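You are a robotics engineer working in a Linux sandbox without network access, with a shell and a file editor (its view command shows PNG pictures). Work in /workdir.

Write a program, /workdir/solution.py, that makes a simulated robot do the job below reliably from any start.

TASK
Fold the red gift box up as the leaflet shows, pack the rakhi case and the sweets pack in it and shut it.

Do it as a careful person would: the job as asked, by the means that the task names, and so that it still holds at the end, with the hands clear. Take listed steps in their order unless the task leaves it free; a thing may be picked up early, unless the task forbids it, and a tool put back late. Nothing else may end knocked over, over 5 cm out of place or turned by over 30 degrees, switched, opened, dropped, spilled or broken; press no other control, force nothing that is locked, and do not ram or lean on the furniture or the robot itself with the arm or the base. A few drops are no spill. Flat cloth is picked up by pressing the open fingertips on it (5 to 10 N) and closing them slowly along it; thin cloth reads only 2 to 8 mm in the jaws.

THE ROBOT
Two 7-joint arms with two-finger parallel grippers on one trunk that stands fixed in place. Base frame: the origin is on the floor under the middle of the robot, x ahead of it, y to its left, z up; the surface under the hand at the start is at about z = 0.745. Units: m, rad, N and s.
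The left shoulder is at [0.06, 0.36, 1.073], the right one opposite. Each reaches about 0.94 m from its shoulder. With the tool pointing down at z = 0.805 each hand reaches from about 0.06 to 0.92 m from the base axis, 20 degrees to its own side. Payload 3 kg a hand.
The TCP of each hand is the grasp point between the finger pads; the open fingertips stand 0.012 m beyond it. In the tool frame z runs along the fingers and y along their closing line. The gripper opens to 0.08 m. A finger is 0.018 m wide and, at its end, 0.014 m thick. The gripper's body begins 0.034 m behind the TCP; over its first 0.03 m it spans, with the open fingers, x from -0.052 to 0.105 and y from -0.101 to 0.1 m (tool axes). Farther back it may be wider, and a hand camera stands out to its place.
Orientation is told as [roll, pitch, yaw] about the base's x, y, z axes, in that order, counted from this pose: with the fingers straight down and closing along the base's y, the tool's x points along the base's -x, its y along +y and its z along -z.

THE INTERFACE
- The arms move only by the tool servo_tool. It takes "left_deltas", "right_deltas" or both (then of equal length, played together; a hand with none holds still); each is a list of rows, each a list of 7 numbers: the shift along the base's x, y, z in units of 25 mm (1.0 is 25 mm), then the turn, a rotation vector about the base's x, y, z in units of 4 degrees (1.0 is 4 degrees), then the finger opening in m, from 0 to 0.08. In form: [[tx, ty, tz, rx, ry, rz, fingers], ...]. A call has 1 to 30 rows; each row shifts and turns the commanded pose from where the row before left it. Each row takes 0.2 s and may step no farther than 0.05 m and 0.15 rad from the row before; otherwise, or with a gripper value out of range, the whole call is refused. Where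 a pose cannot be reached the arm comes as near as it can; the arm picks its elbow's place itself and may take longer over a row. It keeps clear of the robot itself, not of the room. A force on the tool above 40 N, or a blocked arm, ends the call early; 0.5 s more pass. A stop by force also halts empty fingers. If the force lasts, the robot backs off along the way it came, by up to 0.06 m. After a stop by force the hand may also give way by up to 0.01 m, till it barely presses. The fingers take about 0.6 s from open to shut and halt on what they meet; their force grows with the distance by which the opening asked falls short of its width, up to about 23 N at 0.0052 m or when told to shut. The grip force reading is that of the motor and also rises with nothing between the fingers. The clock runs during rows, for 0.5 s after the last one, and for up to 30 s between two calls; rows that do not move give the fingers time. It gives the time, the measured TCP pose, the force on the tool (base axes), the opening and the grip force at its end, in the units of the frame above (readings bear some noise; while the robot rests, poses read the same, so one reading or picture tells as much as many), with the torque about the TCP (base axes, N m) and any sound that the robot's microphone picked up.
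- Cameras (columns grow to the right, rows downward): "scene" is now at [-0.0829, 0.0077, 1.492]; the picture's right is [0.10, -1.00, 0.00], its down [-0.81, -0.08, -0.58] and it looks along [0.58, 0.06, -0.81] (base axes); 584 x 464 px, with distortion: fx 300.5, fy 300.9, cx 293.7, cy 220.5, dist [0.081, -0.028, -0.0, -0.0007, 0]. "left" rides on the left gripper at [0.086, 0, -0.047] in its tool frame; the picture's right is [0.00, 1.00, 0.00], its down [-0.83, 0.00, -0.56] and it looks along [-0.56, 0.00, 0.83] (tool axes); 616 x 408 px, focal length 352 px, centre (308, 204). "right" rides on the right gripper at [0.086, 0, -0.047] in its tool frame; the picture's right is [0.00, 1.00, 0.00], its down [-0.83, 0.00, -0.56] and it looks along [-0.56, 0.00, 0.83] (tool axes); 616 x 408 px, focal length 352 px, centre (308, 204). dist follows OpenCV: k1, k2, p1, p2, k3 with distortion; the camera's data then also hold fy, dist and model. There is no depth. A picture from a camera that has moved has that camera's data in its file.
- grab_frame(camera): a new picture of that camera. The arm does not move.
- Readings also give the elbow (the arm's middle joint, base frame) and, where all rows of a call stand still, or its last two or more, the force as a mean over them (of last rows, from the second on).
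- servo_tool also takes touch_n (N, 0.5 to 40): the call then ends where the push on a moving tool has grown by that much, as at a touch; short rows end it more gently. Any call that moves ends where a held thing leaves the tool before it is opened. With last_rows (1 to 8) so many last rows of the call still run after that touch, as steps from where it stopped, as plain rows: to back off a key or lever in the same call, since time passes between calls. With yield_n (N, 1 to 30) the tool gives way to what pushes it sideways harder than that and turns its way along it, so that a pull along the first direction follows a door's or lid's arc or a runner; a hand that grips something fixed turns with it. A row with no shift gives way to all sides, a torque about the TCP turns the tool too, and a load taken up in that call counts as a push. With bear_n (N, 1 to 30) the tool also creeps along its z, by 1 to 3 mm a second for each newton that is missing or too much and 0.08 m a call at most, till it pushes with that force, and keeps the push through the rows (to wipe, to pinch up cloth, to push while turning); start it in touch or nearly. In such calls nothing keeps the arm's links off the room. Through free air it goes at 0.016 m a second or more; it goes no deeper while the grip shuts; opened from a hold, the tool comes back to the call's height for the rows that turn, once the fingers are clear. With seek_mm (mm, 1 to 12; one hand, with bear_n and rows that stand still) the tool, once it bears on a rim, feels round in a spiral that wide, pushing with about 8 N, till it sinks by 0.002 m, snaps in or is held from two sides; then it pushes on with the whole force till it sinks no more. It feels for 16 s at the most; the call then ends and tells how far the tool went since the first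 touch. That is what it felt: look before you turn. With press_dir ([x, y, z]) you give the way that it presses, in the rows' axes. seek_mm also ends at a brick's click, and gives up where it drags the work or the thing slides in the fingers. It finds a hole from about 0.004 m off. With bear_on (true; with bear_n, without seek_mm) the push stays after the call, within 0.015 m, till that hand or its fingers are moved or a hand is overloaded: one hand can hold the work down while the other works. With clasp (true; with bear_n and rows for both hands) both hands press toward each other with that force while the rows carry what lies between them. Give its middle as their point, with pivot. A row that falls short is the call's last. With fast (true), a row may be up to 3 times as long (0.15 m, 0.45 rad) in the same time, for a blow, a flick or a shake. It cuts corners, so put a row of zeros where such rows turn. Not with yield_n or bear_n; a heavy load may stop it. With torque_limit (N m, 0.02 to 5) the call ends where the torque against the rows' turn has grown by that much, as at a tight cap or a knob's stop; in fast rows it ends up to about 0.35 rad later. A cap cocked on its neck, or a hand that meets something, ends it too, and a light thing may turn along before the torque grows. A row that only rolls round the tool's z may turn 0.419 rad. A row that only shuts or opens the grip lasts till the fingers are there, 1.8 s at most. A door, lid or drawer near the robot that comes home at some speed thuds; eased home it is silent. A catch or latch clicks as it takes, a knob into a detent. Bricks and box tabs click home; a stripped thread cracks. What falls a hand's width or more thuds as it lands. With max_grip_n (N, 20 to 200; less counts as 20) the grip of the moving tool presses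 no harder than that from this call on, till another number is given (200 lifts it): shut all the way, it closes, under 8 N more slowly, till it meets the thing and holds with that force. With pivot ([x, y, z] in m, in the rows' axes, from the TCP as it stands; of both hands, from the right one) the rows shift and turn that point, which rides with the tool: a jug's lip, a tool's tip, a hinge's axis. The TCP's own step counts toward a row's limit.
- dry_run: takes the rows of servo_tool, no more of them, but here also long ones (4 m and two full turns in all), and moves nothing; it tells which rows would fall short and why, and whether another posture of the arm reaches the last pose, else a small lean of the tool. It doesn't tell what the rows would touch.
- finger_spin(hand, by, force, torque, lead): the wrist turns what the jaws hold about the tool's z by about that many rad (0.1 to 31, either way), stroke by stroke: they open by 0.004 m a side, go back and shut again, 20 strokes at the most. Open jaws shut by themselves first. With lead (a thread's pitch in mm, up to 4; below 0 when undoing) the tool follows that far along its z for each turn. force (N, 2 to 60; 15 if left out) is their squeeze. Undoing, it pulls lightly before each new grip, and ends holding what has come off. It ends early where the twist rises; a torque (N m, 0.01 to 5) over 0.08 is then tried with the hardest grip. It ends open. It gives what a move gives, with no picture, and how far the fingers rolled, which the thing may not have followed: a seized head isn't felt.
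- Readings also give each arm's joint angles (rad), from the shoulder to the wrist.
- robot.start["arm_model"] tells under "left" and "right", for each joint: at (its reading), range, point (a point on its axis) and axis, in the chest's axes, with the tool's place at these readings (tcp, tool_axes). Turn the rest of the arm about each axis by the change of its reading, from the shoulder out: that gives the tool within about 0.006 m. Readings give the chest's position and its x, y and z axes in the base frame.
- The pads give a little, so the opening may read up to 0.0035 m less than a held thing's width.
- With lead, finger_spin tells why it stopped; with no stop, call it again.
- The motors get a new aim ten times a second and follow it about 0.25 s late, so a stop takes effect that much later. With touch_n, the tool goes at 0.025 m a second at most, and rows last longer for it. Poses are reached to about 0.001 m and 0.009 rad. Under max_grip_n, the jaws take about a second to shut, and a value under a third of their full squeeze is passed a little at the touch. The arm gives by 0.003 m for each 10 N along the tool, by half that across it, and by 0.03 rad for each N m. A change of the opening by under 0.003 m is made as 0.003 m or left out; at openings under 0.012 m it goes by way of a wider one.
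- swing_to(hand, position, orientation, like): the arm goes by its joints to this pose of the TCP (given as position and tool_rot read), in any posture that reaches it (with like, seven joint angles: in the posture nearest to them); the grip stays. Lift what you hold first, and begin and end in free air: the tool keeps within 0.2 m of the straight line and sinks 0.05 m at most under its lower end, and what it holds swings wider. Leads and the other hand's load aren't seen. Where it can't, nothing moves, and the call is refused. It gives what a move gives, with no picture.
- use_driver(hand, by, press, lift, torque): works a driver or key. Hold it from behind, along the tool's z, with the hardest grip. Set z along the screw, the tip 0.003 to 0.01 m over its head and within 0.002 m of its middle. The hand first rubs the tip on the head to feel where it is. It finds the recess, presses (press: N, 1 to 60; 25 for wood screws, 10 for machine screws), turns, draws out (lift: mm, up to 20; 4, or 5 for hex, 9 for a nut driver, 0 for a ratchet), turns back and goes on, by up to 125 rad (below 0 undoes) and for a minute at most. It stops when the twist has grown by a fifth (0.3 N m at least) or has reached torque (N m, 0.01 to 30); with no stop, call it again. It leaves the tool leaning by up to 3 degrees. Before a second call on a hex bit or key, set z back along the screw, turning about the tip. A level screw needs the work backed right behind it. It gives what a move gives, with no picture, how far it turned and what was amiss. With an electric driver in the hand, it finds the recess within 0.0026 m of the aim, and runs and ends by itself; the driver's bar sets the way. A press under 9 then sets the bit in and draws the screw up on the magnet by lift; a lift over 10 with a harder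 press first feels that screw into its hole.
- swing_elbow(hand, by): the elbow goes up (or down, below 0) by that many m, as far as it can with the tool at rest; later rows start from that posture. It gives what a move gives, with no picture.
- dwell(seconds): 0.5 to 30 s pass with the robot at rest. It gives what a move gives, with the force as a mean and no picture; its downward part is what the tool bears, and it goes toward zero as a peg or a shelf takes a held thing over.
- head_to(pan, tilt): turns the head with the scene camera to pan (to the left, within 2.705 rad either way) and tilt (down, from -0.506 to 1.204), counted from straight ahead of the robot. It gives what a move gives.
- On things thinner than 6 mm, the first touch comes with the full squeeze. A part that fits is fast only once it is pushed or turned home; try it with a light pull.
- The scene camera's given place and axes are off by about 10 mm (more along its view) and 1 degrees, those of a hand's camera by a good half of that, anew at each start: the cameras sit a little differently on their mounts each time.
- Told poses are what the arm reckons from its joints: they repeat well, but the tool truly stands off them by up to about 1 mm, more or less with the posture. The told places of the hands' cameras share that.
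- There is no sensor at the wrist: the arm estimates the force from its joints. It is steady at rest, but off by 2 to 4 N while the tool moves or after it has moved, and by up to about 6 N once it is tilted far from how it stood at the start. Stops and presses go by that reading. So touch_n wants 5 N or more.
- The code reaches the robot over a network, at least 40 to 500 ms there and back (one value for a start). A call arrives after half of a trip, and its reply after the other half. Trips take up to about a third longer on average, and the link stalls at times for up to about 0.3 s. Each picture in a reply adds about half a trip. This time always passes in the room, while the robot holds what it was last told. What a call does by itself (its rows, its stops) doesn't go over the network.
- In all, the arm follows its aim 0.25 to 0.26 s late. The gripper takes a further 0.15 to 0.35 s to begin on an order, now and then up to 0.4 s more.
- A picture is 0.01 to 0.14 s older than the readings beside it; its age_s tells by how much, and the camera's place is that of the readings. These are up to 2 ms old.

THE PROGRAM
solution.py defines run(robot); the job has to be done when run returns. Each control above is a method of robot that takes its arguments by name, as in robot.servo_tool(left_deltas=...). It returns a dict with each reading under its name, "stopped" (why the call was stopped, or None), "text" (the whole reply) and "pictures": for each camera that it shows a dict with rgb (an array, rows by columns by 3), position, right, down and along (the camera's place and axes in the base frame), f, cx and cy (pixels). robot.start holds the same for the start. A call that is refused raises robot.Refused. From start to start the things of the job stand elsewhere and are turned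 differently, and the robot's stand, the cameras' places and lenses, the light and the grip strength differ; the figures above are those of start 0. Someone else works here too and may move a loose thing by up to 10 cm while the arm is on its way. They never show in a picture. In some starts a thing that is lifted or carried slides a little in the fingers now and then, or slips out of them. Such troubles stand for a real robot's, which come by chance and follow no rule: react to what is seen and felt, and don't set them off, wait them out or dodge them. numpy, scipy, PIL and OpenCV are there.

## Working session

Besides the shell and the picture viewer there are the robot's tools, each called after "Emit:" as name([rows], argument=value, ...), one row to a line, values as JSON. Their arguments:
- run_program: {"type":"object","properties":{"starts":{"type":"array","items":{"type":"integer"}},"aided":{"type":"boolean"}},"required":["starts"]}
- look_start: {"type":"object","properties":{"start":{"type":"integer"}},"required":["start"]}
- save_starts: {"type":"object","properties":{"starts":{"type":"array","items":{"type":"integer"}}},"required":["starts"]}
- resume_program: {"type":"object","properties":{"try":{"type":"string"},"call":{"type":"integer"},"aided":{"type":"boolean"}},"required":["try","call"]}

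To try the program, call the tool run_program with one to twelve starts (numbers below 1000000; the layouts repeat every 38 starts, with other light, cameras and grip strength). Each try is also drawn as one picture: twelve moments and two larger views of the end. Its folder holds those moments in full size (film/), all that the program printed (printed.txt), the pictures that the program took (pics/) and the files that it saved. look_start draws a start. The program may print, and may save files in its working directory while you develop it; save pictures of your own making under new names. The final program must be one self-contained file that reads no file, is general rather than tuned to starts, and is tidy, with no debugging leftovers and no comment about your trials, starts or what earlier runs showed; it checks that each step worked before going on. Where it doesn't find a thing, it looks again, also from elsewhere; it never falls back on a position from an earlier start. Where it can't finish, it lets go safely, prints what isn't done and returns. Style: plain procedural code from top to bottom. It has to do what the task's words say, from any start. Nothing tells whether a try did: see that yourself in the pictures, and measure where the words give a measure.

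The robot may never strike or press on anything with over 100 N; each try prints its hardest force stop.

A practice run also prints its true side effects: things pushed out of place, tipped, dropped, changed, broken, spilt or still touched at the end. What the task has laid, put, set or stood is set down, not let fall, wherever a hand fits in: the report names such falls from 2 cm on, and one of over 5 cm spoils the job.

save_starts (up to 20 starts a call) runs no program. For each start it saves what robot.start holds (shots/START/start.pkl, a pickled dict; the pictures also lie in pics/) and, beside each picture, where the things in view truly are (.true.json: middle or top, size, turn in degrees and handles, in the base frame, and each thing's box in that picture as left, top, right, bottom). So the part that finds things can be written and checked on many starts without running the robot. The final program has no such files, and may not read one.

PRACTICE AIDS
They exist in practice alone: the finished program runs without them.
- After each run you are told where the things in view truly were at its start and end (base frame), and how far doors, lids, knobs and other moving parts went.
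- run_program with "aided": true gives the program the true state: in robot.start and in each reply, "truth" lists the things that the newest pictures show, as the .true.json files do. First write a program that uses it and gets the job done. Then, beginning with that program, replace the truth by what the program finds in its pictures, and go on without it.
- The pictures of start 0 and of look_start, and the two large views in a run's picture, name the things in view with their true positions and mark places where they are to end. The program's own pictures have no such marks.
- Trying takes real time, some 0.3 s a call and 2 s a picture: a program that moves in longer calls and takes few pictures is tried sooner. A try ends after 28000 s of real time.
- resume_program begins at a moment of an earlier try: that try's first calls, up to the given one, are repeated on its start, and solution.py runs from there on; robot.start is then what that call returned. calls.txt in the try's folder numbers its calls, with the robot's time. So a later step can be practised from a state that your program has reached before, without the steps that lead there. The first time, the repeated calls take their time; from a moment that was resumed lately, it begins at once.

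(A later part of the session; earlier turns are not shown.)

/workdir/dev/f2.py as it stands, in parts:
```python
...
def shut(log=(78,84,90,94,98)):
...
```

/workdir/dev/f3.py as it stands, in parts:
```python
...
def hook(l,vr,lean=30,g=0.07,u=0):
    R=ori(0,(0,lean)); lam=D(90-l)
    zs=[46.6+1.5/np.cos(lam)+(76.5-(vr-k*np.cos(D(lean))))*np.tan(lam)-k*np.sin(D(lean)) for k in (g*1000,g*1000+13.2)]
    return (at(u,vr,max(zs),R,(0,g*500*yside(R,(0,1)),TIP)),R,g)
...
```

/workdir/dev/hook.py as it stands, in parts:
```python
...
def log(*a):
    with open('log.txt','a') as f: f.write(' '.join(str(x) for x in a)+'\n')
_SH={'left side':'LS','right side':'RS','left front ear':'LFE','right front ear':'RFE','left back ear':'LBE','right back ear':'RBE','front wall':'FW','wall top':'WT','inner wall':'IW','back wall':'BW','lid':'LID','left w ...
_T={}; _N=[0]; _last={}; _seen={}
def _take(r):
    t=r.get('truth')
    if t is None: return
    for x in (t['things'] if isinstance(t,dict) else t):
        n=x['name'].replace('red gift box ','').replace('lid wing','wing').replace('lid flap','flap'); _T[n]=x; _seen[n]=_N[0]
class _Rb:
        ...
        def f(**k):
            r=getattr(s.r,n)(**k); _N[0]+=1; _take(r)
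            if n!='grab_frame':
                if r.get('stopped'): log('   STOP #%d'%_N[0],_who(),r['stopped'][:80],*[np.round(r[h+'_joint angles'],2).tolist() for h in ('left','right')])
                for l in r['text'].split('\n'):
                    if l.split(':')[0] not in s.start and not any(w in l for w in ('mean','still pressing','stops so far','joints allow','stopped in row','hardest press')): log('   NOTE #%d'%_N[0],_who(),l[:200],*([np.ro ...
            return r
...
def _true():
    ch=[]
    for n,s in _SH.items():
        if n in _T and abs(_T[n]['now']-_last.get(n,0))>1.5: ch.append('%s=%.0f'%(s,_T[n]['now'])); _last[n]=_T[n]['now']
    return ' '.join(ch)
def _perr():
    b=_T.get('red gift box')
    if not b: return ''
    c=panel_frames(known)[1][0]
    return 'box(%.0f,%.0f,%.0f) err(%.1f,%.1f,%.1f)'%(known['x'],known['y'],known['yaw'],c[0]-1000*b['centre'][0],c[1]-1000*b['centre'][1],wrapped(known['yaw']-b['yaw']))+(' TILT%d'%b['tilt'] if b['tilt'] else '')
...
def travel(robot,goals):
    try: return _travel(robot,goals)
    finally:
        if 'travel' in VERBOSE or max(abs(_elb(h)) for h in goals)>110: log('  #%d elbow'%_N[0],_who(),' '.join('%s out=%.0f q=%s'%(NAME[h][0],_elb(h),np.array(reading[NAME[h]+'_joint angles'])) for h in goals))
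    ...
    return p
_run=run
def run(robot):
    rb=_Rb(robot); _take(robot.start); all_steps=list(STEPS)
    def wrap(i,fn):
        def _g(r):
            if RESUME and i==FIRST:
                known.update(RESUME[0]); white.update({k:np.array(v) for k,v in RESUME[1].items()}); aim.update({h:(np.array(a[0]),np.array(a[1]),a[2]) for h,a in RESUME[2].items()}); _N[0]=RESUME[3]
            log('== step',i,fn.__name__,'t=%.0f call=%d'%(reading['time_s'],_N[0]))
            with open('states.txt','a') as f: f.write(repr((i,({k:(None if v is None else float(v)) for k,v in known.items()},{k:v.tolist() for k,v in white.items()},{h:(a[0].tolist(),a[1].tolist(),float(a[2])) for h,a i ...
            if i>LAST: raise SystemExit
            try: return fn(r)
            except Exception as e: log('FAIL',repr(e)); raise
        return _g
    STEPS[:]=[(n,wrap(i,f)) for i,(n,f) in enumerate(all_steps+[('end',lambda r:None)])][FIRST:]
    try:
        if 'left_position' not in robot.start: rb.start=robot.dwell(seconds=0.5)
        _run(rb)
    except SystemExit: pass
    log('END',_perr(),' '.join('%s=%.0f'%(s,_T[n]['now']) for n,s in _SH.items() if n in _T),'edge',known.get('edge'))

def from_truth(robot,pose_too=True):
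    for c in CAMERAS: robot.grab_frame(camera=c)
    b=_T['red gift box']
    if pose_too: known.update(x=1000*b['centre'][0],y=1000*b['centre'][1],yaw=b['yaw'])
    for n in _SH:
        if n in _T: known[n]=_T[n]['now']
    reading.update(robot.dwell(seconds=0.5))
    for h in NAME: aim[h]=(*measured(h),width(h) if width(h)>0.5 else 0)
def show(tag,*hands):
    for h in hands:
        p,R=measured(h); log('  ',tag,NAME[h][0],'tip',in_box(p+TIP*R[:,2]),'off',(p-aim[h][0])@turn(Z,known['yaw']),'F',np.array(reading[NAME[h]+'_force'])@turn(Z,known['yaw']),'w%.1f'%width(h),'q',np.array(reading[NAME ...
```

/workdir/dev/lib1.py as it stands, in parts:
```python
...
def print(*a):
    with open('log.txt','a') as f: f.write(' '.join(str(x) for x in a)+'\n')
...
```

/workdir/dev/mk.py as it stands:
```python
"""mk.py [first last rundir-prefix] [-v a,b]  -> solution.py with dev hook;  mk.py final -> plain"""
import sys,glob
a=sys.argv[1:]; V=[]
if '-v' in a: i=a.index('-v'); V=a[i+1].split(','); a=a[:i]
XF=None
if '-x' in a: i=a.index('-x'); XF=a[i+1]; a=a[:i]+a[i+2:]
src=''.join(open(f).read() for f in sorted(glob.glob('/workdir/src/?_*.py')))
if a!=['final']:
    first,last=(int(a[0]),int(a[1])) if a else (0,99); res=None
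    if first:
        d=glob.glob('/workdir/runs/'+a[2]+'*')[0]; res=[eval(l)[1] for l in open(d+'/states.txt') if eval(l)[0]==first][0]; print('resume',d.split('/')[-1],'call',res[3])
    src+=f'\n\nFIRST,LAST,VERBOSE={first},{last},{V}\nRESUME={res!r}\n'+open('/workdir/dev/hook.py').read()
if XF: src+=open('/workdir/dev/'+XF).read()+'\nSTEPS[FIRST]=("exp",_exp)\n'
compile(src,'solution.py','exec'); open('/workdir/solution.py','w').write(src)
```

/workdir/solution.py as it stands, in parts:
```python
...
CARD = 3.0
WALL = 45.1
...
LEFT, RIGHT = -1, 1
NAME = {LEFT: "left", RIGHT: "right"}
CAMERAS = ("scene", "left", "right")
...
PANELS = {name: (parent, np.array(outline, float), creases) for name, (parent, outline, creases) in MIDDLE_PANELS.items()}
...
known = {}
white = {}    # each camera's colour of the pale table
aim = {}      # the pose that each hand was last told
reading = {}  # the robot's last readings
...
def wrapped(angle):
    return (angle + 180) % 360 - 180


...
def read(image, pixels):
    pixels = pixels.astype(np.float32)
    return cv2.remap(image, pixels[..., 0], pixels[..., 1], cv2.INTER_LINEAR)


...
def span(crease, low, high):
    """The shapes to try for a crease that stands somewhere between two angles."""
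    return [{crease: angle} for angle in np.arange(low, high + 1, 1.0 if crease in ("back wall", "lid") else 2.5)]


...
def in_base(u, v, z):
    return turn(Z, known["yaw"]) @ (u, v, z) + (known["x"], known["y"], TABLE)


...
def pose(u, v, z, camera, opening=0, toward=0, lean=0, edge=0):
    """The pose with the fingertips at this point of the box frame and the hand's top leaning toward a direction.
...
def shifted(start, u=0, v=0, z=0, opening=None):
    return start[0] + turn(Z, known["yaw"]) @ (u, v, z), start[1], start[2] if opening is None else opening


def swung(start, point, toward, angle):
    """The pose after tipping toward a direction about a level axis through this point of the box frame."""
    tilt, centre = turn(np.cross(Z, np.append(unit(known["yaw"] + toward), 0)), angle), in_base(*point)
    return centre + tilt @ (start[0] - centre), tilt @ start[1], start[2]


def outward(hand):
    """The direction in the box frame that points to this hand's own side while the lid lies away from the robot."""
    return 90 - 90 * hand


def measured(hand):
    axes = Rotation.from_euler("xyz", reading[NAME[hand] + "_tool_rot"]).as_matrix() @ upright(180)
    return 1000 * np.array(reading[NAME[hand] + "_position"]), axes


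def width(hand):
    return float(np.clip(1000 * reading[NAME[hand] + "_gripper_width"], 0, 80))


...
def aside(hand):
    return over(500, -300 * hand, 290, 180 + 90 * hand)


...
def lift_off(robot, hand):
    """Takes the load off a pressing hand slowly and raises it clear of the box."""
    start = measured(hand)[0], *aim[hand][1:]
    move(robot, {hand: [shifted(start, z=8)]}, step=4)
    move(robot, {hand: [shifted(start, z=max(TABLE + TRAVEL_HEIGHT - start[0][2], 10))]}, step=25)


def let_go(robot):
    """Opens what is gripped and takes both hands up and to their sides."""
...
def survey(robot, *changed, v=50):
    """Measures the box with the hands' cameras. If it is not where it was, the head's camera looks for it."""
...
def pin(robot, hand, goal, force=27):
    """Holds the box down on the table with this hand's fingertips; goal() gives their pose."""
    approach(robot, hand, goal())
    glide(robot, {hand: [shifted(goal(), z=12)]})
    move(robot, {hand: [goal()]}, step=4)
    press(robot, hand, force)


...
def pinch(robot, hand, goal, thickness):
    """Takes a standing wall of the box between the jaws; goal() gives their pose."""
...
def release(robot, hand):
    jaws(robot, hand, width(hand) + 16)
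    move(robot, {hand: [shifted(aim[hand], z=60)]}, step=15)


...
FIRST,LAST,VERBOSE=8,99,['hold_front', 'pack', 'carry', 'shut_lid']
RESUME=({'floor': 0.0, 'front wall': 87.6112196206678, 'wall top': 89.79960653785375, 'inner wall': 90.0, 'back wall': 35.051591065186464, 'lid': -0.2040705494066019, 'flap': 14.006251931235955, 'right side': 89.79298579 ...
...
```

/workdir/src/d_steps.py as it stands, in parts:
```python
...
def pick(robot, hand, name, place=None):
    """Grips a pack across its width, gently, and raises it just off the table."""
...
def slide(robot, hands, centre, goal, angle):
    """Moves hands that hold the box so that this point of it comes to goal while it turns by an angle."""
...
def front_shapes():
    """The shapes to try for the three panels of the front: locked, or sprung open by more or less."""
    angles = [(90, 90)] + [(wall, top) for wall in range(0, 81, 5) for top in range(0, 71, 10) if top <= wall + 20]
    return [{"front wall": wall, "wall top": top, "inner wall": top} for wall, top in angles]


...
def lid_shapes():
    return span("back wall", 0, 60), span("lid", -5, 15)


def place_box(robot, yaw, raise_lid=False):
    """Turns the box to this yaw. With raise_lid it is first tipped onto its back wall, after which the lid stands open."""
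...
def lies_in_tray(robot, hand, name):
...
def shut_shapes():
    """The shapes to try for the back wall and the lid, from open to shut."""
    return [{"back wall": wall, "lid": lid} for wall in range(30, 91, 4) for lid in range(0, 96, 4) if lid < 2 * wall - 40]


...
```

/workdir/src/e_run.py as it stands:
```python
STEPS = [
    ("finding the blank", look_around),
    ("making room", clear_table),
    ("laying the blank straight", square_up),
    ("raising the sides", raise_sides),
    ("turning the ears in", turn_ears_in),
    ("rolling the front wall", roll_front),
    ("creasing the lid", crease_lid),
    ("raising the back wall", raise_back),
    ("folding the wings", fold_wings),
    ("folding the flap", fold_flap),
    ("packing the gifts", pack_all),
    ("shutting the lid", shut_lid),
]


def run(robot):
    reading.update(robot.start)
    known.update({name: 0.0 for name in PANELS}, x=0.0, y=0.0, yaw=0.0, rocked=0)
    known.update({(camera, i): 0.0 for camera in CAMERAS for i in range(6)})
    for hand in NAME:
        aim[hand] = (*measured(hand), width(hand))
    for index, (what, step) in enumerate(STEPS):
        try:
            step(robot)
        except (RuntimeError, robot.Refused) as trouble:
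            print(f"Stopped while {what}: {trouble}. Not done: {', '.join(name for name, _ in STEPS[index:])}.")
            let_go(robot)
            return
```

```bash
cd /workdir && sed -n 1,270p src/d_steps.py
```

```text
# ---------------------------------------------------------------- getting ready

def look_around(robot):
    """Finds the blank and the table's edge and, from many views of the blank, how each camera sits on its mount."""
    for attempt in range(3):
        reading.update(robot.head_to(pan=(0, 0.25, -0.25)[attempt], tilt=0.95))
        travel(robot, {hand: aside(hand) for hand in NAME})
        views = [snap(robot, "scene")]
        rough = find_blank(views[0])
        if rough is None:
            continue
        known.update({key: rough[key] for key in POSE})
        x, y, _ = in_base(0, 60, 0)
        close = []
        for hand in NAME:
            for camera in (180 + 10 * hand, 180 + 90 * hand, 180 + 160 * hand):
                for group, out, height in ((views, 165 * unit(camera), 250), (close, 40 * unit(camera), 100)):
                    travel(robot, {hand: over(min(x + out[0], 620), y + out[1], height, camera)})
                    group.append(snap(robot, NAME[hand]))
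            travel(robot, {hand: aside(hand)})
        free = {**POSE, **mount_errors(*CAMERAS)}
        state = fit(views, search(views[1:], known, PANELS, 60, 10), free, reaches=(24, 16, 10, 6, 4))
        state = fit(views + close, state, free, reaches=(10, 6, 4, 3, 2))
        if all(found > 0.55 * expected for found, expected in (agreement([view], state) for view in views)):
            known.update(state)
            known["edge"] = find_table_edge(views[0])
            if known["edge"] is not None:
                return
    raise RuntimeError("the blank or the table's edge cannot be found")


def seek_pack(robot, hand, name):
    """Looks for a pack on the table with the head's camera and then with the hands'."""
    travel(robot, {side: aside(side) for side in NAME})
    for camera in ("scene", NAME[hand], NAME[-hand]):
        place = find_pack(snap(robot, camera), name)
        if place is not None:
            return place
    for x, y in ((380, 420), (560, 420), (560, 150), (380, 150)):
        travel(robot, {hand: over(x, -y * hand, 290, 180 + 90 * hand)})
        place = find_pack(snap(robot, NAME[hand]), name)
        if place is not None:
            return place
    raise RuntimeError(f"the {name} cannot be found")


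def pick(robot, hand, name, place=None):
    """Grips a pack across its width, gently, and raises it just off the table."""
    across = PACKS[name][1]
    for attempt in range(6):
        place = seek_pack(robot, hand, name) if place is None else place
        middle = 180 + 45 * hand
        camera = middle + wrapped(2 * (place[2] - middle)) / 2
        back = (35, 90, -15)[attempt % 3] * unit(camera)
        travel(robot, {hand: over(place[0] + back[0], place[1] + back[1], 110, camera)})
        place = find_pack(snap(robot, NAME[hand]), name)
        if place is None:
            continue
        camera += wrapped(2 * (place[2] - camera)) / 2
        move(robot, {hand: [over(place[0], place[1], (60, 100)[attempt % 2], camera)]}, step=20)
        again = find_pack(snap(robot, NAME[hand]), name)
        if again is None or np.linalg.norm(again[:2] - place[:2]) > 6:
            place = again
            continue
        glide(robot, {hand: [over(place[0], place[1], 30, camera)]}, step=10)
        if not move(robot, {hand: [over(place[0], place[1], PACK_GRIP, camera)]}, step=5, touch=8):
            jaws(robot, hand, across - 4)
            if across - 3.2 < width(hand) < across + 3:
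                move(robot, {hand: [shifted(aim[hand], z=8)]}, step=4)
                return
        jaws(robot, hand, 80)
        place = None
    raise RuntimeError(f"the {name} cannot be gripped")


def carry(robot, hand, name, path, step=14):
    """Carries a pack along a path; tells whether it is still in the jaws."""
    across = PACKS[name][1]
    try:
        move(robot, {hand: [(place, axes, across - 4) for place, axes, _ in path]}, step=step, swing=5)
    except RuntimeError:
        if width(hand) > across - 3.2:
            raise
    return width(hand) > across - 3.2


def clear_table(robot):
    """Sets each pack down far out on its own side, unless it lies there already."""
    for name, hand in OWNER.items():
        for attempt in range(5):
            place = seek_pack(robot, hand, name)
            spot = (max(known["edge"] + 120, 440), -375 * hand)
            if -hand * place[1] > 345 and place[0] < spot[0] + 70:
                break
            pick(robot, hand, name, place)
            if carry(robot, hand, name, [over(*spot, PACK_GRIP + 8, 180)]):
                move(robot, {hand: [shifted(aim[hand], z=-8)]}, step=4, touch=8)
            jaws(robot, hand, 80)
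        else:
            raise RuntimeError(f"the {name} cannot be moved out of the way")


def slide(robot, hands, centre, goal, angle):
    """Moves hands that hold the box so that this point of it comes to goal while it turns by an angle."""
    start = in_base(*centre, 0)
    shift = np.append(goal - start[:2], 0)
    shares = np.linspace(0, 1, int(max(abs(angle) / 3, np.linalg.norm(shift) / 12)) + 2)[1:]
    move(robot, {hand: [(start + share * shift + turn(Z, share * angle) @ (aim[hand][0] - start),
                         turn(Z, share * angle) @ aim[hand][1], aim[hand][2]) for share in shares] for hand in hands}, rest=2)
    known["yaw"] = wrapped(known["yaw"] + angle)
    known["x"], known["y"] = goal - (turn(Z, known["yaw"]) @ (*centre, 0))[:2]


def square_up(robot):
    """Slides the blank till it lies straight ahead, lid away, steering it by two opposite notches of its outline."""
    goal = np.array([max(known["edge"] + 220, 515), 0])
    for attempt in range(7):
        angle = wrapped(-90 - known["yaw"])
        if abs(angle) < 5 and np.linalg.norm(in_base(0, 55, 0)[:2] - goal) < 15:
            return
        way, skew = np.sign(angle), wrapped(-2 * angle) / 2
        if abs(skew) < 53:
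            notches = [(117, 140, 0), (-117, 140, 180)]
            angle = angle if abs(angle) < 90 else 60 * way - skew
        else:
            notches = [(-93 * way, -143, -90), (117 * way, 140, outward(way))]
            angle -= 35 * way
        notches = dict(zip((RIGHT, LEFT), sorted(notches, key=lambda notch: in_base(*notch[:2], 0)[1])))

        def fingers(z, gap):
            return {hand: shifted(pose(u, v, z, camera), gap * np.sign(u), gap * np.sign(v)) for hand, (u, v, camera) in notches.items()}

        travel(robot, fingers(90, 3))
        glance(robot, RIGHT)
        glide(robot, {hand: [fingers(12, 3)[hand]] for hand in NAME})
        move(robot, {hand: [fingers(1.3, 3)[hand], fingers(1.3, 0)[hand]] for hand in NAME}, step=4)
        slide(robot, NAME, (0, 55), goal, angle)
        move(robot, {hand: [shifted(aim[hand], z=10)] for hand in NAME}, step=4)
        survey(robot)
    raise RuntimeError("the blank does not slide into place")


# ---------------------------------------------------------------- folding the tray

def crease_side(robot, side):
    """Gives a side its first bend: one hand holds it down, and a rubber pad lifts the blank by its other edge."""
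    other = NAME[-side] + " side"
    pin(robot, side, lambda: pose(99 * side, 0, CARD, outward(side), 80, outward(side), 21, FINGER_HALF_WIDTH), force=23)
    reach, rise = (163, 0) + 45 * unit(known[other])

    def lifter(angle, gap):
        out, up = (reach + gap) * unit(angle)
        return pose(side * (81.5 - out), 0, up + max(rise - 6, 0.2), -90, 50, outward(-side), 3.5, 25)

    travel(robot, {-side: shifted(lifter(0, 8), z=70)})
    glide(robot, {-side: [shifted(lifter(0, 8), z=12)]})
    move(robot, {-side: [lifter(0, 5), lifter(0, -6), lifter(0, -6)]}, step=3)
    move(robot, {-side: [lifter(angle, -6) for angle in (0.4, 1, 2, 3, 4, 6, 8, 10, 12, 14, 16, 18, 20, 22)]}, step=8)
    wait(robot, 6)
    move(robot, {-side: [lifter(angle, -6) for angle in (20, 18, 16, 14)] + [lifter(13, -2.5)]}, step=6)
    lift_off(robot, side)
    survey(robot, span("left side", 0, 30), span("right side", 0, 30))


def pusher(hinge, out, length, angle):
    """Shut fingertips behind a panel of this length that has risen by this angle. Its crease passes through hinge,
    and flat it pointed in the direction out. While it is low they lean in under its edge and bear against it."""
    lean = np.interp(angle, (12, 30, 150, 178), (10, 19, 19, 8))
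    overlap = np.interp(angle, (20, 30, 75), (4, 4.5, 9))
    squeeze = np.interp(angle, (10, 15, 30, 75), (2, 3, 3, 0))
    if angle < 90 - lean:
        tip = (length - squeeze) * unit(angle) - overlap * unit(90 - lean)
    else:
        tip = (length - overlap) * unit(angle)
    reach, height = tip + CARD / 2 * (unit(angle - 90) + (0, 1))
    return pose(*(hinge + reach * unit(out)), max(height, 18 * np.sin(np.radians(lean))), out, 0, out, lean, -FINGER_HALF_WIDTH)


def fold(robot, hand, hinge, out, length, start, top):
    """Folds a panel from the angle start to the angle top and holds it there, as card springs back by nearly half."""
    first = max(start - 25, 10)
    angles = [first] + [angle for angle in (15, 20, 30, 45, 60, 75, 90, 105, 120, 135, 150, 165) if first < angle < top] + [top]
    approach(robot, hand, shifted(pusher(hinge, out, length, first), *(8 * unit(out))))
    path = [pusher(hinge, out, length, angle) for angle in angles]
    glide(robot, {hand: [shifted(path[0], *(8 * unit(out)), 12)]})
    move(robot, {hand: [shifted(path[0], *(6 * unit(out)))]}, step=4)
    move(robot, {hand: path}, step=6)
    wait(robot, 7)
    move(robot, {hand: [pusher(hinge, out, length, angle) for angle in np.linspace(top, 0.42 * top, 7)[1:]]}, step=12)
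    move(robot, {hand: [shifted(aim[hand], *(15 * unit(out)), 60)]})


def hold_floor(robot, hand, u, force):
    pin(robot, hand, lambda: pose(u * hand, 0, CARD, outward(hand), 80), force)


def raise_sides(robot):
    """Leaflet step 2."""
    for attempt in range(5):
        side = RIGHT if known["right side"] <= known["left side"] else LEFT
        if known[NAME[side] + " side"] > 5.5 or known[NAME[-side] + " side"] > 30:
            break
        crease_side(robot, side)
    for side in (RIGHT, LEFT):
        name, top = NAME[side] + " side", 146
        for attempt in range(5):
            if known[name] > 86:
                break
            if known[name] > 50:
                top = min(top + (88 - known[name]) / 0.6, 168)
            hold_floor(robot, -side, 50, 26)
            fold(robot, side, (81.5 * side, 0), outward(side), 45, known[name], top)
            lift_off(robot, -side)
            survey(robot, span(name, 0, 105), *(span(NAME[side] + ear, -45, 10) for ear in (" front ear", " back ear")))
        if known[name] < 82:
            raise RuntimeError(f"the {name} does not stay up")


def ear_pusher(side, end, angle):
    """Shut fingertips behind the front (end -1) or back (end 1) ear at this angle. As the ear crosses the floor's
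    slot they slide up and toward its crease, which draws the side outward and keeps the ear from dropping in."""
    slope, radius, z = (np.interp(angle, EAR_SWEEP[0], row) for row in EAR_SWEEP[1:])
    behind = CARD / 2 + np.abs(unit(angle)) @ (FINGER_HALF_WIDTH, FINGER_THICKNESS)
    inward, along = radius * unit(90 - angle) + behind * unit(180 - angle)
    return pose(side * (80 + 41 * unit(slope)[0] - inward), end * (73 + along), z, outward(side), 0, outward(side), 10)


def fold_ear(robot, side, end, top):
    """Sweeps an ear round its upright crease to the angle top and back."""
    start = known[f"{NAME[side]} {'front' if end < 0 else 'back'} ear"] - 25
    approach(robot, side, ear_pusher(side, end, start), 70)
    glide(robot, {side: [shifted(ear_pusher(side, end, start), z=32)]})
    move(robot, {side: [ear_pusher(side, end, angle) for angle in np.linspace(start, top, 23)]}, step=8)
    wait(robot, 2)
    back = [ear_pusher(side, end, angle) for angle in np.linspace(top, 65, 7)[1:]]
    move(robot, {side: back + [shifted(back[-1], u=12 * side, z=32), shifted(back[-1], u=60 * side, z=60)]}, step=15)


def straighten_side(robot, side):
    """Pushes a side upright again; folding its ears presses it outward."""
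    path = [pusher((81.5 * side, 0), outward(side), 45, angle) for angle in (55, 70, 85, 94, 85, 70, 55)]
    travel(robot, {side: shifted(path[0], z=40)})
    move(robot, {side: path + [shifted(path[0], z=40)]}, step=8)


def turn_ears_in(robot):
    """Leaflet step 3."""
    for side in (LEFT, RIGHT):
        wall = NAME[side] + " side"
        ears = {1: NAME[side] + " back ear", -1: NAME[side] + " front ear"}
        for top in (150, 158, 166, None):
            open_ends = [end for end in ears if known[ears[end]] < 75]
            if not open_ends or top is None:
                break
            hold_floor(robot, -side, 58, 22)
            for end in open_ends:
                fold_ear(robot, side, end, top + 10 * (end > 0))
                known.update({ears[end]: 85, wall: 80})
            straighten_side(robot, side)
            lift_off(robot, -side)
            survey(robot, span(wall, 60, 95), *(span(ear, -30, 115) for ear in ears.values()))
        if min(known[ear] for ear in ears.values()) < 72:
            raise RuntimeError(f"the {NAME[side]} ears do not stay in")


def front_shapes():
    """The shapes to try for the three panels of the front: locked, or sprung open by more or less."""
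    angles = [(90, 90)] + [(wall, top) for wall in range(0, 81, 5) for top in range(0, 71, 10) if top <= wall + 20]
    return [{"front wall": wall, "wall top": top, "inner wall": top} for wall, top in angles]
```

```bash
cd /workdir && sed -n 270,520p src/d_steps.py; ls runs/069_start28 runs/069_start28/film
```

```text
def crease_front(robot):
    """Gives the front its first bend: it is held down while the tray is tipped toward it by a back ear."""
    pin(robot, LEFT, lambda: pose(-60, -138, CARD, 180, 33))
    pinch(robot, RIGHT, lambda: pose(55, 74, 22, 0, 30), CARD)
    tip_box(robot, RIGHT, (0, -76.5, CARD / 2), -90, 35)
    release(robot, RIGHT)
    survey(robot, front_shapes(), v=0)


def roll_front(robot):
    """Leaflet steps 4 to 6. One finger raises the front wall and rolls the rest over its top; the jaws then close
    on both walls, and the other hand presses the tabs into their slots."""
    for attempt in range(6):
        if known["front wall"] > 84:
            return
        if known["front wall"] < 10:
            crease_front(robot)
            continue
        pin(robot, LEFT, lambda: pose(-60, 85, CARD, 180, 80))
        approach(robot, RIGHT, pose(54, -190, 8, 0, 40, -90, 5, -33.2))
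        path = [pose(54, v, z, 0, 40, -90, lean, -33.2) for v, z, lean in FRONT_ROLL]
        glide(robot, {RIGHT: path[:1]})
        move(robot, {RIGHT: path[1:]}, step=5)
        for v, z, opening in FRONT_SQUEEZE:
            move(robot, {RIGHT: [pose(54, v, z, 0, opening)]}, step=4, rest=2)
        lift_off(robot, LEFT)
        top = pose(-58, -72, 50, 180)
        glide(robot, {LEFT: [shifted(top, z=80), shifted(top, z=12)]})
        move(robot, {LEFT: [top]}, step=4)
        press(robot, LEFT, 15)
        jaws(robot, RIGHT, 0)
        jaws(robot, RIGHT, 14)
        press(robot, LEFT, 12)
        release(robot, RIGHT)
        lift_off(robot, LEFT)
        survey(robot, front_shapes(), v=0)
    raise RuntimeError("the front wall does not lock")


# ---------------------------------------------------------------- folding the lid

def hold_front(robot, hand, u=45, z=26):
    """Grips the front wall, and sets the tray down on its floor if it has rocked back."""
    def grip(angle):
        return swung(pose(u * hand, -73.2, z, outward(hand), 32), BACK_CREASE, 90, angle)

    rock = known["rocked"] * known["back wall"]
    pinch(robot, hand, lambda: grip(rock), 9.7)
    if rock:
        move(robot, {hand: [shifted(grip(angle), opening=0) for angle in np.linspace(rock, 0, 10)]}, step=12, rest=2)
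        known["rocked"] = 0


def face_lid(robot, yaw):
    """Slides the box, which the right hand holds, to where it is worked with its lid away (-90) or to the right (-180)."""
    place = (max(known["edge"] + 90, 400), 0) if yaw == -90 else (max(known["edge"] + 125, 440), 60)
    slide(robot, (RIGHT,), (0, 0), np.array(place), wrapped(yaw - known["yaw"]))


def lid_shapes():
    return span("back wall", 0, 60), span("lid", -5, 15)


def place_box(robot, yaw, raise_lid=False):
    """Turns the box to this yaw. With raise_lid it is first tipped onto its back wall, after which the lid stands open."""
    hold_front(robot, RIGHT, 40, 9 if raise_lid else 26)
    if raise_lid:
        face_lid(robot, -180)
        tip_box(robot, RIGHT, BACK_CREASE, 90, 88)
    face_lid(robot, yaw)
    release(robot, RIGHT)
    survey(robot, *lid_shapes(), v=100)


def crease_lid(robot):
    """Gives the wings and the flap their first bends: each is held down while the tray is tipped toward it."""
    place_box(robot, -90)
    for name, hand, spot, hinge, toward, top in (
            ("right wing", RIGHT, (89, 205, CARD, 0, 40), (83, 0, 0), 0, 40),
            ("flap", RIGHT, (40, 277, CARD, 90, 30), (0, 264.8, CARD / 2), 90, 30),
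            ("left wing", LEFT, (-89, 205, CARD, 180, 40), (-83, 0, 0), 180, 40)):
        for attempt in range(3):
            if known[name] > 9:
                break
            hold_front(robot, -hand, 60, 20)
            pin(robot, hand, lambda: pose(*spot), force=22)
            tip_box(robot, -hand, hinge, toward, top + 4 * attempt)
            release(robot, -hand)
            survey(robot, span(name, 0, 35), v=150)
        if known[name] < 7:
            raise RuntimeError(f"the {name} takes no bend")


def raise_back(robot):
    """Leaflet step 7."""
    for attempt in range(3):
        place_box(robot, -90, raise_lid=True)
        if known["back wall"] > 25:
            return
    raise RuntimeError("the back wall does not rise")


def pin_lid(robot, hand, u, v, camera):
    """Presses the open lid down on the table; the tray rocks up as it goes."""
    slope = 0 if known["rocked"] else known["back wall"] + known["lid"]
    approach(robot, hand, pose(u, v, CARD, camera, 60), 150)
    path = [pose(u, 76.5 + (v - 76.5) * unit(angle)[0], CARD + (v - 40) * unit(angle)[1], camera, 60)
            for angle in np.linspace(slope + 10, 0, 12)]
    glide(robot, {hand: path[:1]})
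    move(robot, {hand: path[1:]}, step=6)
    known["rocked"] = 1
    press(robot, hand, 26)


def fold_on_lid(robot, name, hand, spot, hinge, out, least, wanted, top):
    """Folds a wing or the flap, farther each time, till it stays at least so far up. The other hand holds the lid."""
    for attempt in range(4):
        if known[name] >= least:
            return
        if known[name] > 0.4 * top:
            top = min(top + (wanted - known[name]) / 0.55, 178)
        pin_lid(robot, -hand, *spot)
        fold(robot, hand, hinge, out, 36.5, known[name], top)
        move(robot, {-hand: [shifted(aim[-hand], z=14)]}, step=3)
        move(robot, {-hand: [shifted(aim[-hand], z=100)]}, step=12)
        survey(robot, *lid_shapes(), span(name, 0, 115), v=150)
    if known[name] < least - 4:
        raise RuntimeError(f"the {name} does not stay up")


def fold_wings(robot):
    """Leaflet step 8, the wings."""
    for side in (RIGHT, LEFT):
        fold_on_lid(robot, NAME[side] + " wing", side, (-50 * side, 200, outward(-side)), (77 * side, 205), outward(side), 89, 94, 164)


def fold_flap(robot):
    """Leaflet step 8, the flap. It is left short of square, so that it springs against the front wall and holds the lid."""
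    place_box(robot, -180)
    fold_on_lid(robot, "flap", RIGHT, (0, 150, -90), (0, 264.8), 90, 52, 62, 110)
    place_box(robot, -90, raise_lid=True)


# ---------------------------------------------------------------- packing and shutting

def lies_in_tray(robot, hand, name):
    travel(robot, {hand: pose(0, SEAT[name], 115, outward(hand), 80)})
    place = find_pack(snap(robot, NAME[hand]), name, CARD)
    if place is None:
        return False
    u, v, _ = in_box(np.array([place[0], place[1], TABLE]))
    half = np.abs(turn(Z, place[2] - known["yaw"])) @ PACKS[name] / 2
    return abs(u) + half[0] < 76 and -62 < v - half[1] and v + half[1] < 75


def pack(robot, name):
    """Carries a pack low over the table, just over a side wall, and sets it down on the box's floor."""
    hand, (length, across, _) = OWNER[name], PACKS[name]

    def held(u, z):
        return pose(hand * u, SEAT[name], PACK_GRIP + z, outward(hand), across - 4)

    for attempt in range(4):
        travel(robot, {side: aside(side) for side in NAME})
        if lies_in_tray(robot, hand, name):
            return
        pick(robot, hand, name)
        beside = 110 + length / 2
        if carry(robot, hand, name, [held(beside + 30, 8), held(beside, 8)]):
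            glance(robot, hand)
            if carry(robot, hand, name, [held(beside, 50), held(0, 50), held(0, CARD + 6)]):
                move(robot, {hand: [held(0, CARD - 0.5)]}, step=3, touch=8)
        jaws(robot, hand, across + 5)
        move(robot, {hand: [shifted(aim[hand], z=50)]}, step=12)
        survey(robot, *lid_shapes(), v=100)
    raise RuntimeError(f"the {name} does not lie in the box")


def pack_all(robot):
    for name in PACKS:
        pack(robot, name)


def lid_pusher(wall, lid, distance, lean):
    """The right hand's forward finger behind the lid, at this distance from the lid's crease."""
    slope = wall + lid
    reach = LID * unit(slope) - (LID - distance) * unit(90 - lean) if slope < 90 - lean else distance * unit(slope)
    v, z = (76.5, CARD / 2) + WALL * unit(wall) + CARD / 2 * unit(slope - 90) + reach
    return pose(0, v, z, 0, 70, 90, lean, -35 - FINGER_THICKNESS)


def lid_hook(lid, v, lean=30):
    """The right hand with one finger behind the back wall, at v, and the other on the lid, which stands at this angle."""
    slope = unit(90 - lid)
    z = max(WALL + CARD / 2 + (CARD / 2 + (76.5 - v + ahead * unit(lean)[0]) * slope[1]) / slope[0] - ahead * unit(lean)[1]
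            for ahead in (70, 70 + FINGER_THICKNESS))
    return pose(0, v, z, 0, 70, 90, lean, 35)


def front_fingers(v, z):
    return pose(0, v, z, -90, 50, -90, 30, -FINGER_HALF_WIDTH)


def flap_tucker(lid, flap, distance, gap=0):
    """The left hand's fingertips in front of the flap, at this distance from its crease."""
    crease = (76.5, WALL + CARD / 2) + LID * unit(90 + lid)
    return front_fingers(*(crease + distance * unit(90 + lid + flap) + (CARD / 2 + gap) * unit(lid + flap)))


def shut_shapes():
    """The shapes to try for the back wall and the lid, from open to shut."""
    return [{"back wall": wall, "lid": lid} for wall in range(30, 91, 4) for lid in range(0, 96, 4) if lid < 2 * wall - 40]


def is_shut():
    return known["back wall"] > 80 and known["back wall"] + known["lid"] > 175


def shut_lid(robot):
    """Leaflet step 9. The right hand brings the lid over while the left backs the box up and then tucks the flap in."""
    for attempt in range(4):
        if is_shut():
            return
        hold_front(robot, RIGHT, 40)
        face_lid(robot, -180)
        release(robot, RIGHT)
        survey(robot, shut_shapes(), v=100)
        travel(robot, {RIGHT: shifted(lid_pusher(*LID_SWING[0]), v=30, z=90), LEFT: front_fingers(-100, 100)})
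        glance(robot, LEFT)
        glide(robot, {RIGHT: [shifted(lid_pusher(*LID_SWING[0]), v=30)], LEFT: [front_fingers(-92, 32)]})
        move(robot, {LEFT: [front_fingers(-78.5, 32)]}, step=5)
        move(robot, {RIGHT: [lid_pusher(*stage) for stage in LID_SWING]}, step=8)
        glide(robot, {LEFT: [front_fingers(-120, 35), front_fingers(-125, 65)]}, step=15)
        move(robot, {RIGHT: [lid_hook(56, 83, 32), lid_hook(64, 81), lid_hook(70, 80), lid_hook(71, 77)]}, step=5, rest=1)
        move(robot, {LEFT: [flap_tucker(71, 55, 28, 4)]}, step=10)
        move(robot, {LEFT: [flap_tucker(71, flap, 28) for flap in (65, 80, 95, 104)]}, step=4, rest=1)
        move(robot, {RIGHT: [lid_hook(75, 77), lid_hook(78, 77)], LEFT: [flap_tucker(75, 104, 23), flap_tucker(78, 104, 17)]}, step=3, rest=1)
        move(robot, {LEFT: [shifted(aim[LEFT], v=-40, z=10)]}, step=6)
        move(robot, {RIGHT: [lid_hook(84, 78), lid_hook(90, 78)]}, step=3)
        wait(robot, 8)
        move(robot, {RIGHT: [shifted(aim[RIGHT], v=6, z=12)]}, step=3)
        move(robot, {RIGHT: [shifted(aim[RIGHT], v=40, z=30)]}, step=10)
        known["flap"] = 90
        survey(robot, shut_shapes(), v=0)
    raise RuntimeError("the lid does not stay shut")


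runs/069_start28:
calls.txt
film
film.png
log.txt
pics
printed.txt
solution.py
states.txt

runs/069_start28/film:
00_385s.png
01_427s.png
02_476s.png
03_558s.png
04_621s.png
05_692s.png
06_769s.png
07_857s.png
08_956s.png
09_1077s.png
10_1191s.png
11_1260s.png
```

View /workdir/runs/069_start28/film.png

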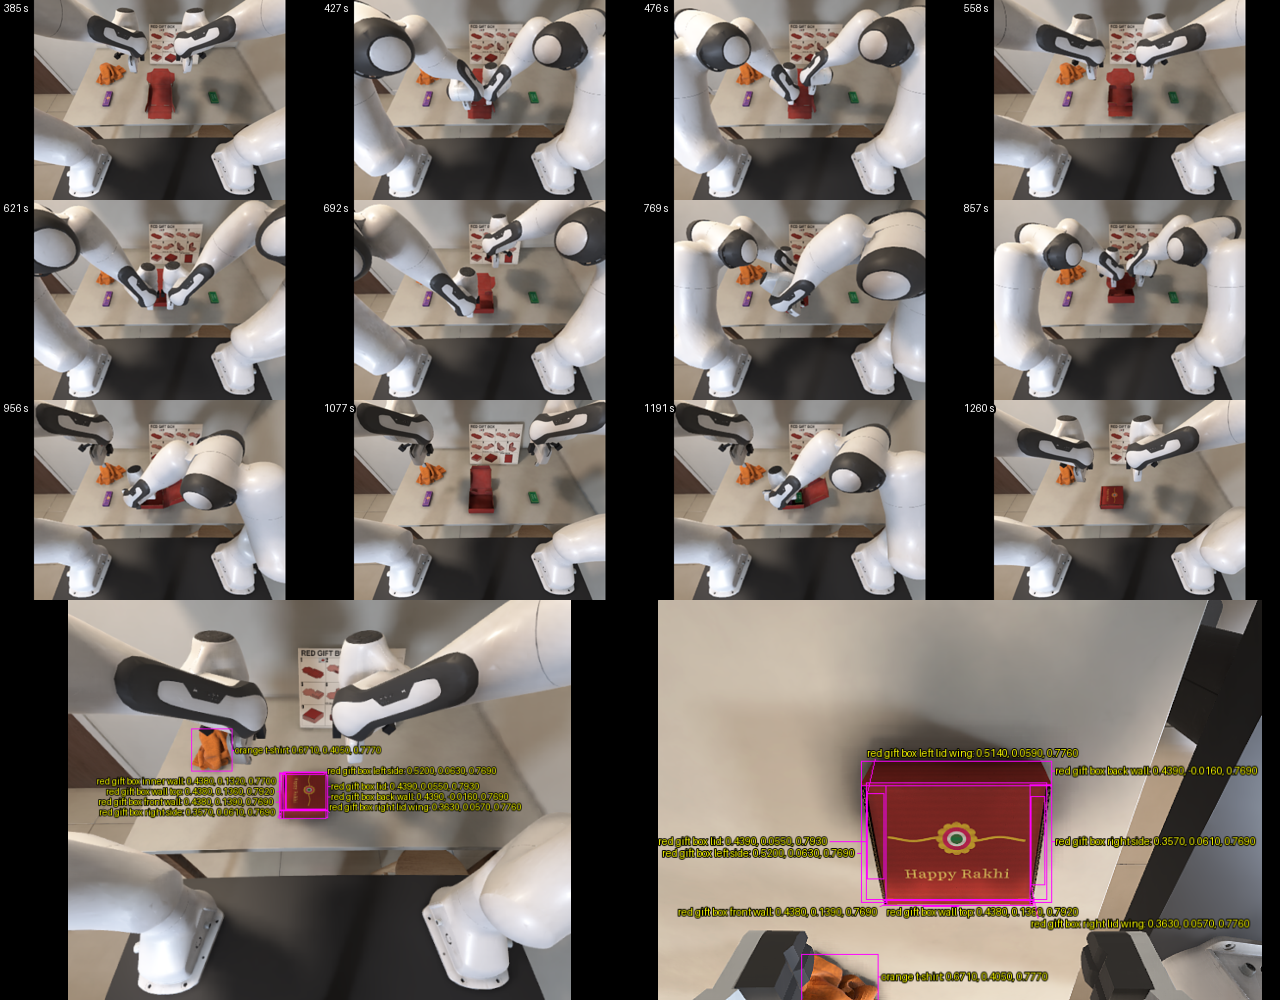

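```bash
cd /workdir && python3 - <<'EOF'
import re
p='src/d_steps.py'; s=open(p).read()

s=s.replace('''def square_up(robot):
    """Slides the blank till it lies straight ahead, lid away, steering it by two opposite notches of its outline."""
    goal = np.array([max(known["edge"] + 220, 515), 0])
    for attempt in range(7):
        angle = wrapped(-90 - known["yaw"])
        if abs(angle) < 5 and np.linalg.norm(in_base(0, 55, 0)[:2] - goal) < 15:
            return
''','''def work_place(yaw=-90):
    """Where the floor's middle is to lie. Once the front is locked, the lid lies away (yaw -90) or to the right (-180)."""
    if yaw == -180:
        return np.array([max(known["edge"] + 125, 440), 60])
    return np.array([max(known["edge"] + 90, 400) if known["front wall"] > 84 else max(known["edge"] + 165, 460), 0])


def in_place(shift, angle):
    return abs(wrapped(known["yaw"] + 90)) < angle and np.linalg.norm((known["x"], known["y"]) - work_place()) < shift


def square_up(robot):
    """Slides the blank till it lies straight ahead, lid away, steering it by two opposite notches of its outline."""
    goal = work_place() + (55, 0)
    for attempt in range(7):
        if in_place(16, 5):
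            return
        angle = wrapped(-90 - known["yaw"])
''')

s=s.replace('''    """Slides the box, which the right hand holds, to where it is worked with its lid away (-90) or to the right (-180)."""
    place = (max(known["edge"] + 90, 400), 0) if yaw == -90 else (max(known["edge"] + 125, 440), 60)
    slide(robot, (RIGHT,), (0, 0), np.array(place), wrapped(yaw - known["yaw"]))
''','''    """Slides the box, which the right hand holds, to where it is worked at this yaw."""
    slide(robot, (RIGHT,), (0, 0), work_place(yaw), wrapped(yaw - known["yaw"]))
''')

s=s.replace('''    for attempt in range(4):
        travel(robot, {side: aside(side) for side in NAME})
        if lies_in_tray(robot, hand, name):
            return
        pick(robot, hand, name)
''','''    for attempt in range(6):
        travel(robot, {side: aside(side) for side in NAME})
        if lies_in_tray(robot, hand, name):
            return
        pick(robot, hand, name)
''')

s=s.replace('''        survey(robot, shut_shapes(), v=100)
        travel(robot, {RIGHT: shifted(lid_pusher''','''        survey(robot, shut_shapes(), span("flap", 40, 100), v=100)
        pin(robot, LEFT, lambda: pose(0, -73, WALL + CARD, -90), force=20)
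        lift_off(robot, LEFT)
        travel(robot, {RIGHT: shifted(lid_pusher''')
s=s.replace('''def lid_shapes():
    return span("back wall", 0, 60), span("lid", -5, 15)
''','''def lid_shapes():
    return [span("back wall", 0, 60), span("lid", -5, 15)]
''')
open(p,'w').write(s)

open('src/e_run.py','w').write('''# ---------------------------------------------------------------- the job

def bring_back(robot):
    """Slides a box that has been moved back to its place, in the way that its shape allows."""
    side = RIGHT if known["right side"] > known["left side"] - 15 else LEFT
    wall = NAME[side] + " side"
    if known["front wall"] > 84:
        place_box(robot, -90)
    elif known[wall] < 60:
        square_up(robot)
    else:
        pinch(robot, side, lambda: swung(pose(81.5 * side, 0, 15, 90, 30), (81.5 * side, 0, CARD / 2), outward(side), 90 - known[wall]), CARD)
        slide(robot, (side,), (0, 0), work_place(), wrapped(-90 - known["yaw"]))
        release(robot, side)
        survey(robot, span(wall, 60, 100))


def recover(robot, step, shapes):
    """After trouble in a step: lets go, measures the box again and puts right what has been moved."""
    let_go(robot)
    if step is look_around:
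        return
    survey(robot, *shapes)
    if step not in (clear_table, square_up, shut_lid) and not in_place(35, 10):
        bring_back(robot)


def spans(parts, low, high):
    return [span(name, low, high) for name in PANELS if name.endswith(parts)]


# Each step with the shapes in which it may leave the box if it breaks off.
STEPS = [
    ("finding the blank", look_around, []),
    ("making room", clear_table, []),
    ("laying the blank straight", square_up, []),
    ("raising the sides", raise_sides, spans("side", 0, 105) + spans("ear", -45, 10)),
    ("turning the ears in", turn_ears_in, spans("side", 60, 100) + spans("ear", -45, 115)),
    ("rolling the front wall", roll_front, [front_shapes()]),
    ("creasing the lid", crease_lid, lid_shapes() + spans(("wing", "flap"), 0, 35)),
    ("raising the back wall", raise_back, lid_shapes()),
    ("folding the wings", fold_wings, lid_shapes() + spans("wing", 0, 115)),
    ("folding the flap", fold_flap, lid_shapes() + spans("flap", 0, 115)),
    ("packing the gifts", pack_all, lid_shapes()),
    ("shutting the lid", shut_lid, [shut_shapes()]),
]


def run(robot):
    reading.update(robot.start)
    known.update({name: 0.0 for name in PANELS}, x=0.0, y=0.0, yaw=0.0, rocked=0)
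    known.update({(camera, i): 0.0 for camera in CAMERAS for i in range(6)})
    for hand in NAME:
        aim[hand] = (*measured(hand), width(hand))
    for index, (what, step, shapes) in enumerate(STEPS):
        for attempt in range(4):
            try:
                if attempt:
                    recover(robot, step, shapes)
                step(robot)
                break
            except (RuntimeError, robot.Refused) as trouble:
                print(f"Trouble while {what}: {trouble}.")
        else:
            print("Not done:", ", ".join(name for name, _, _ in STEPS[index:]) + ".")
            with suppress(RuntimeError, robot.Refused):
                let_go(robot)
            return
    print("The box is folded, packed and shut.")
''')

p='dev/hook.py'; s=open(p).read()
a=s.index('_run=run'); b=s.index('def from_truth')
s=s[:a]+'''_run=run
_recover=recover
def recover(robot,step,shapes):
    if FAILS[0]>=MAXFAIL: raise SystemExit
    try: return _recover(robot,step.fn,shapes)
    except Exception as e: log('FAIL in recover #%d'%_N[0],repr(e)[:200]); FAILS[0]+=1; raise
FAILS=[0]
def run(robot):
    rb=_Rb(robot); _take(robot.start); all_steps=list(STEPS); begun=set()
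    def wrap(i,fn):
        def _g(r):
            if RESUME and i==FIRST and i not in begun:
                known.update(RESUME[0]); white.update({k:np.array(v) for k,v in RESUME[1].items()}); aim.update({h:(np.array(a[0]),np.array(a[1]),a[2]) for h,a in RESUME[2].items()}); _N[0]=RESUME[3]
            begun.add(i)
            log('== step',i,fn.__name__,'t=%.0f call=%d'%(reading['time_s'],_N[0]),_true())
            with open('states.txt','a') as f: f.write(repr((i,({k:(None if v is None else float(v)) for k,v in known.items()},{k:v.tolist() for k,v in white.items()},{h:(a[0].tolist(),a[1].tolist(),float(a[2])) for h,a in aim.items()},_N[0])))+'\\n')
            if i>LAST: raise SystemExit
            try: return fn(r)
            except Exception as e: log('FAIL #%d'%_N[0],repr(e)[:200]); FAILS[0]+=1; raise
        _g.fn=fn
        return _g
    STEPS[:]=[(n,wrap(i,f),sh) for i,(n,f,sh) in enumerate(all_steps+[('end',lambda r:None,[])])][FIRST:]
    try:
        if 'left_position' not in robot.start: rb.start=robot.dwell(seconds=0.5)
        _run(rb)
    except SystemExit: pass
    log('END t=%.0f'%reading['time_s'],_perr(),' '.join('%s=%.0f'%(s,_T[n]['now']) for n,s in _SH.items() if n in _T),'edge',known.get('edge'))

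'''+s[b:]
open(p,'w').write(s)
p='dev/mk.py'; s=open(p).read()
s=s.replace("XF=None\n","MF=5\nif '-f' in a: i=a.index('-f'); MF=int(a[i+1]); a=a[:i]+a[i+2:]\nNTH=0\nif '-n' in a: i=a.index('-n'); NTH=int(a[i+1]); a=a[:i]+a[i+2:]\nXF=None\n")
s=s.replace("FIRST,LAST,VERBOSE={first},{last},{V}","FIRST,LAST,VERBOSE,MAXFAIL={first},{last},{V},{MF}")
s=s.replace("==first][0]","==first][NTH]")
s=s.replace('STEPS[FIRST]=("exp",_exp)','STEPS[FIRST]=("exp",_exp,STEPS[FIRST][2])')
open(p,'w').write(s)
EOF
cat dev/lg.sh; python3 dev/mk.py && python3 -c "
import importlib.util,sys
spec=importlib.util.spec_from_file_location('s','/workdir/solution.py'); m=importlib.util.module_from_spec(spec); spec.loader.exec_module(m); print(len(m.STEPS))"; ls shots | tr '\n' ' '
```

```text
cd /workdir; date; n=$(ls runs | tail -1 | cut -c1-3); for d in runs/${2:-$n}_*; do echo "##### $d"; sed -E 's/  +/ /g; s/\[ /[/g' $d/log.txt | cut -c1-${1:-220}; cat $d/printed.txt | head -20; done
12
0 1 10 11 12 13 14 15 16 17 18 19 2 20 21 22 23 24 25 26 27 28 29 3 30 31 32 33 34 35 36 37 4 5 6 7 8 9 
```

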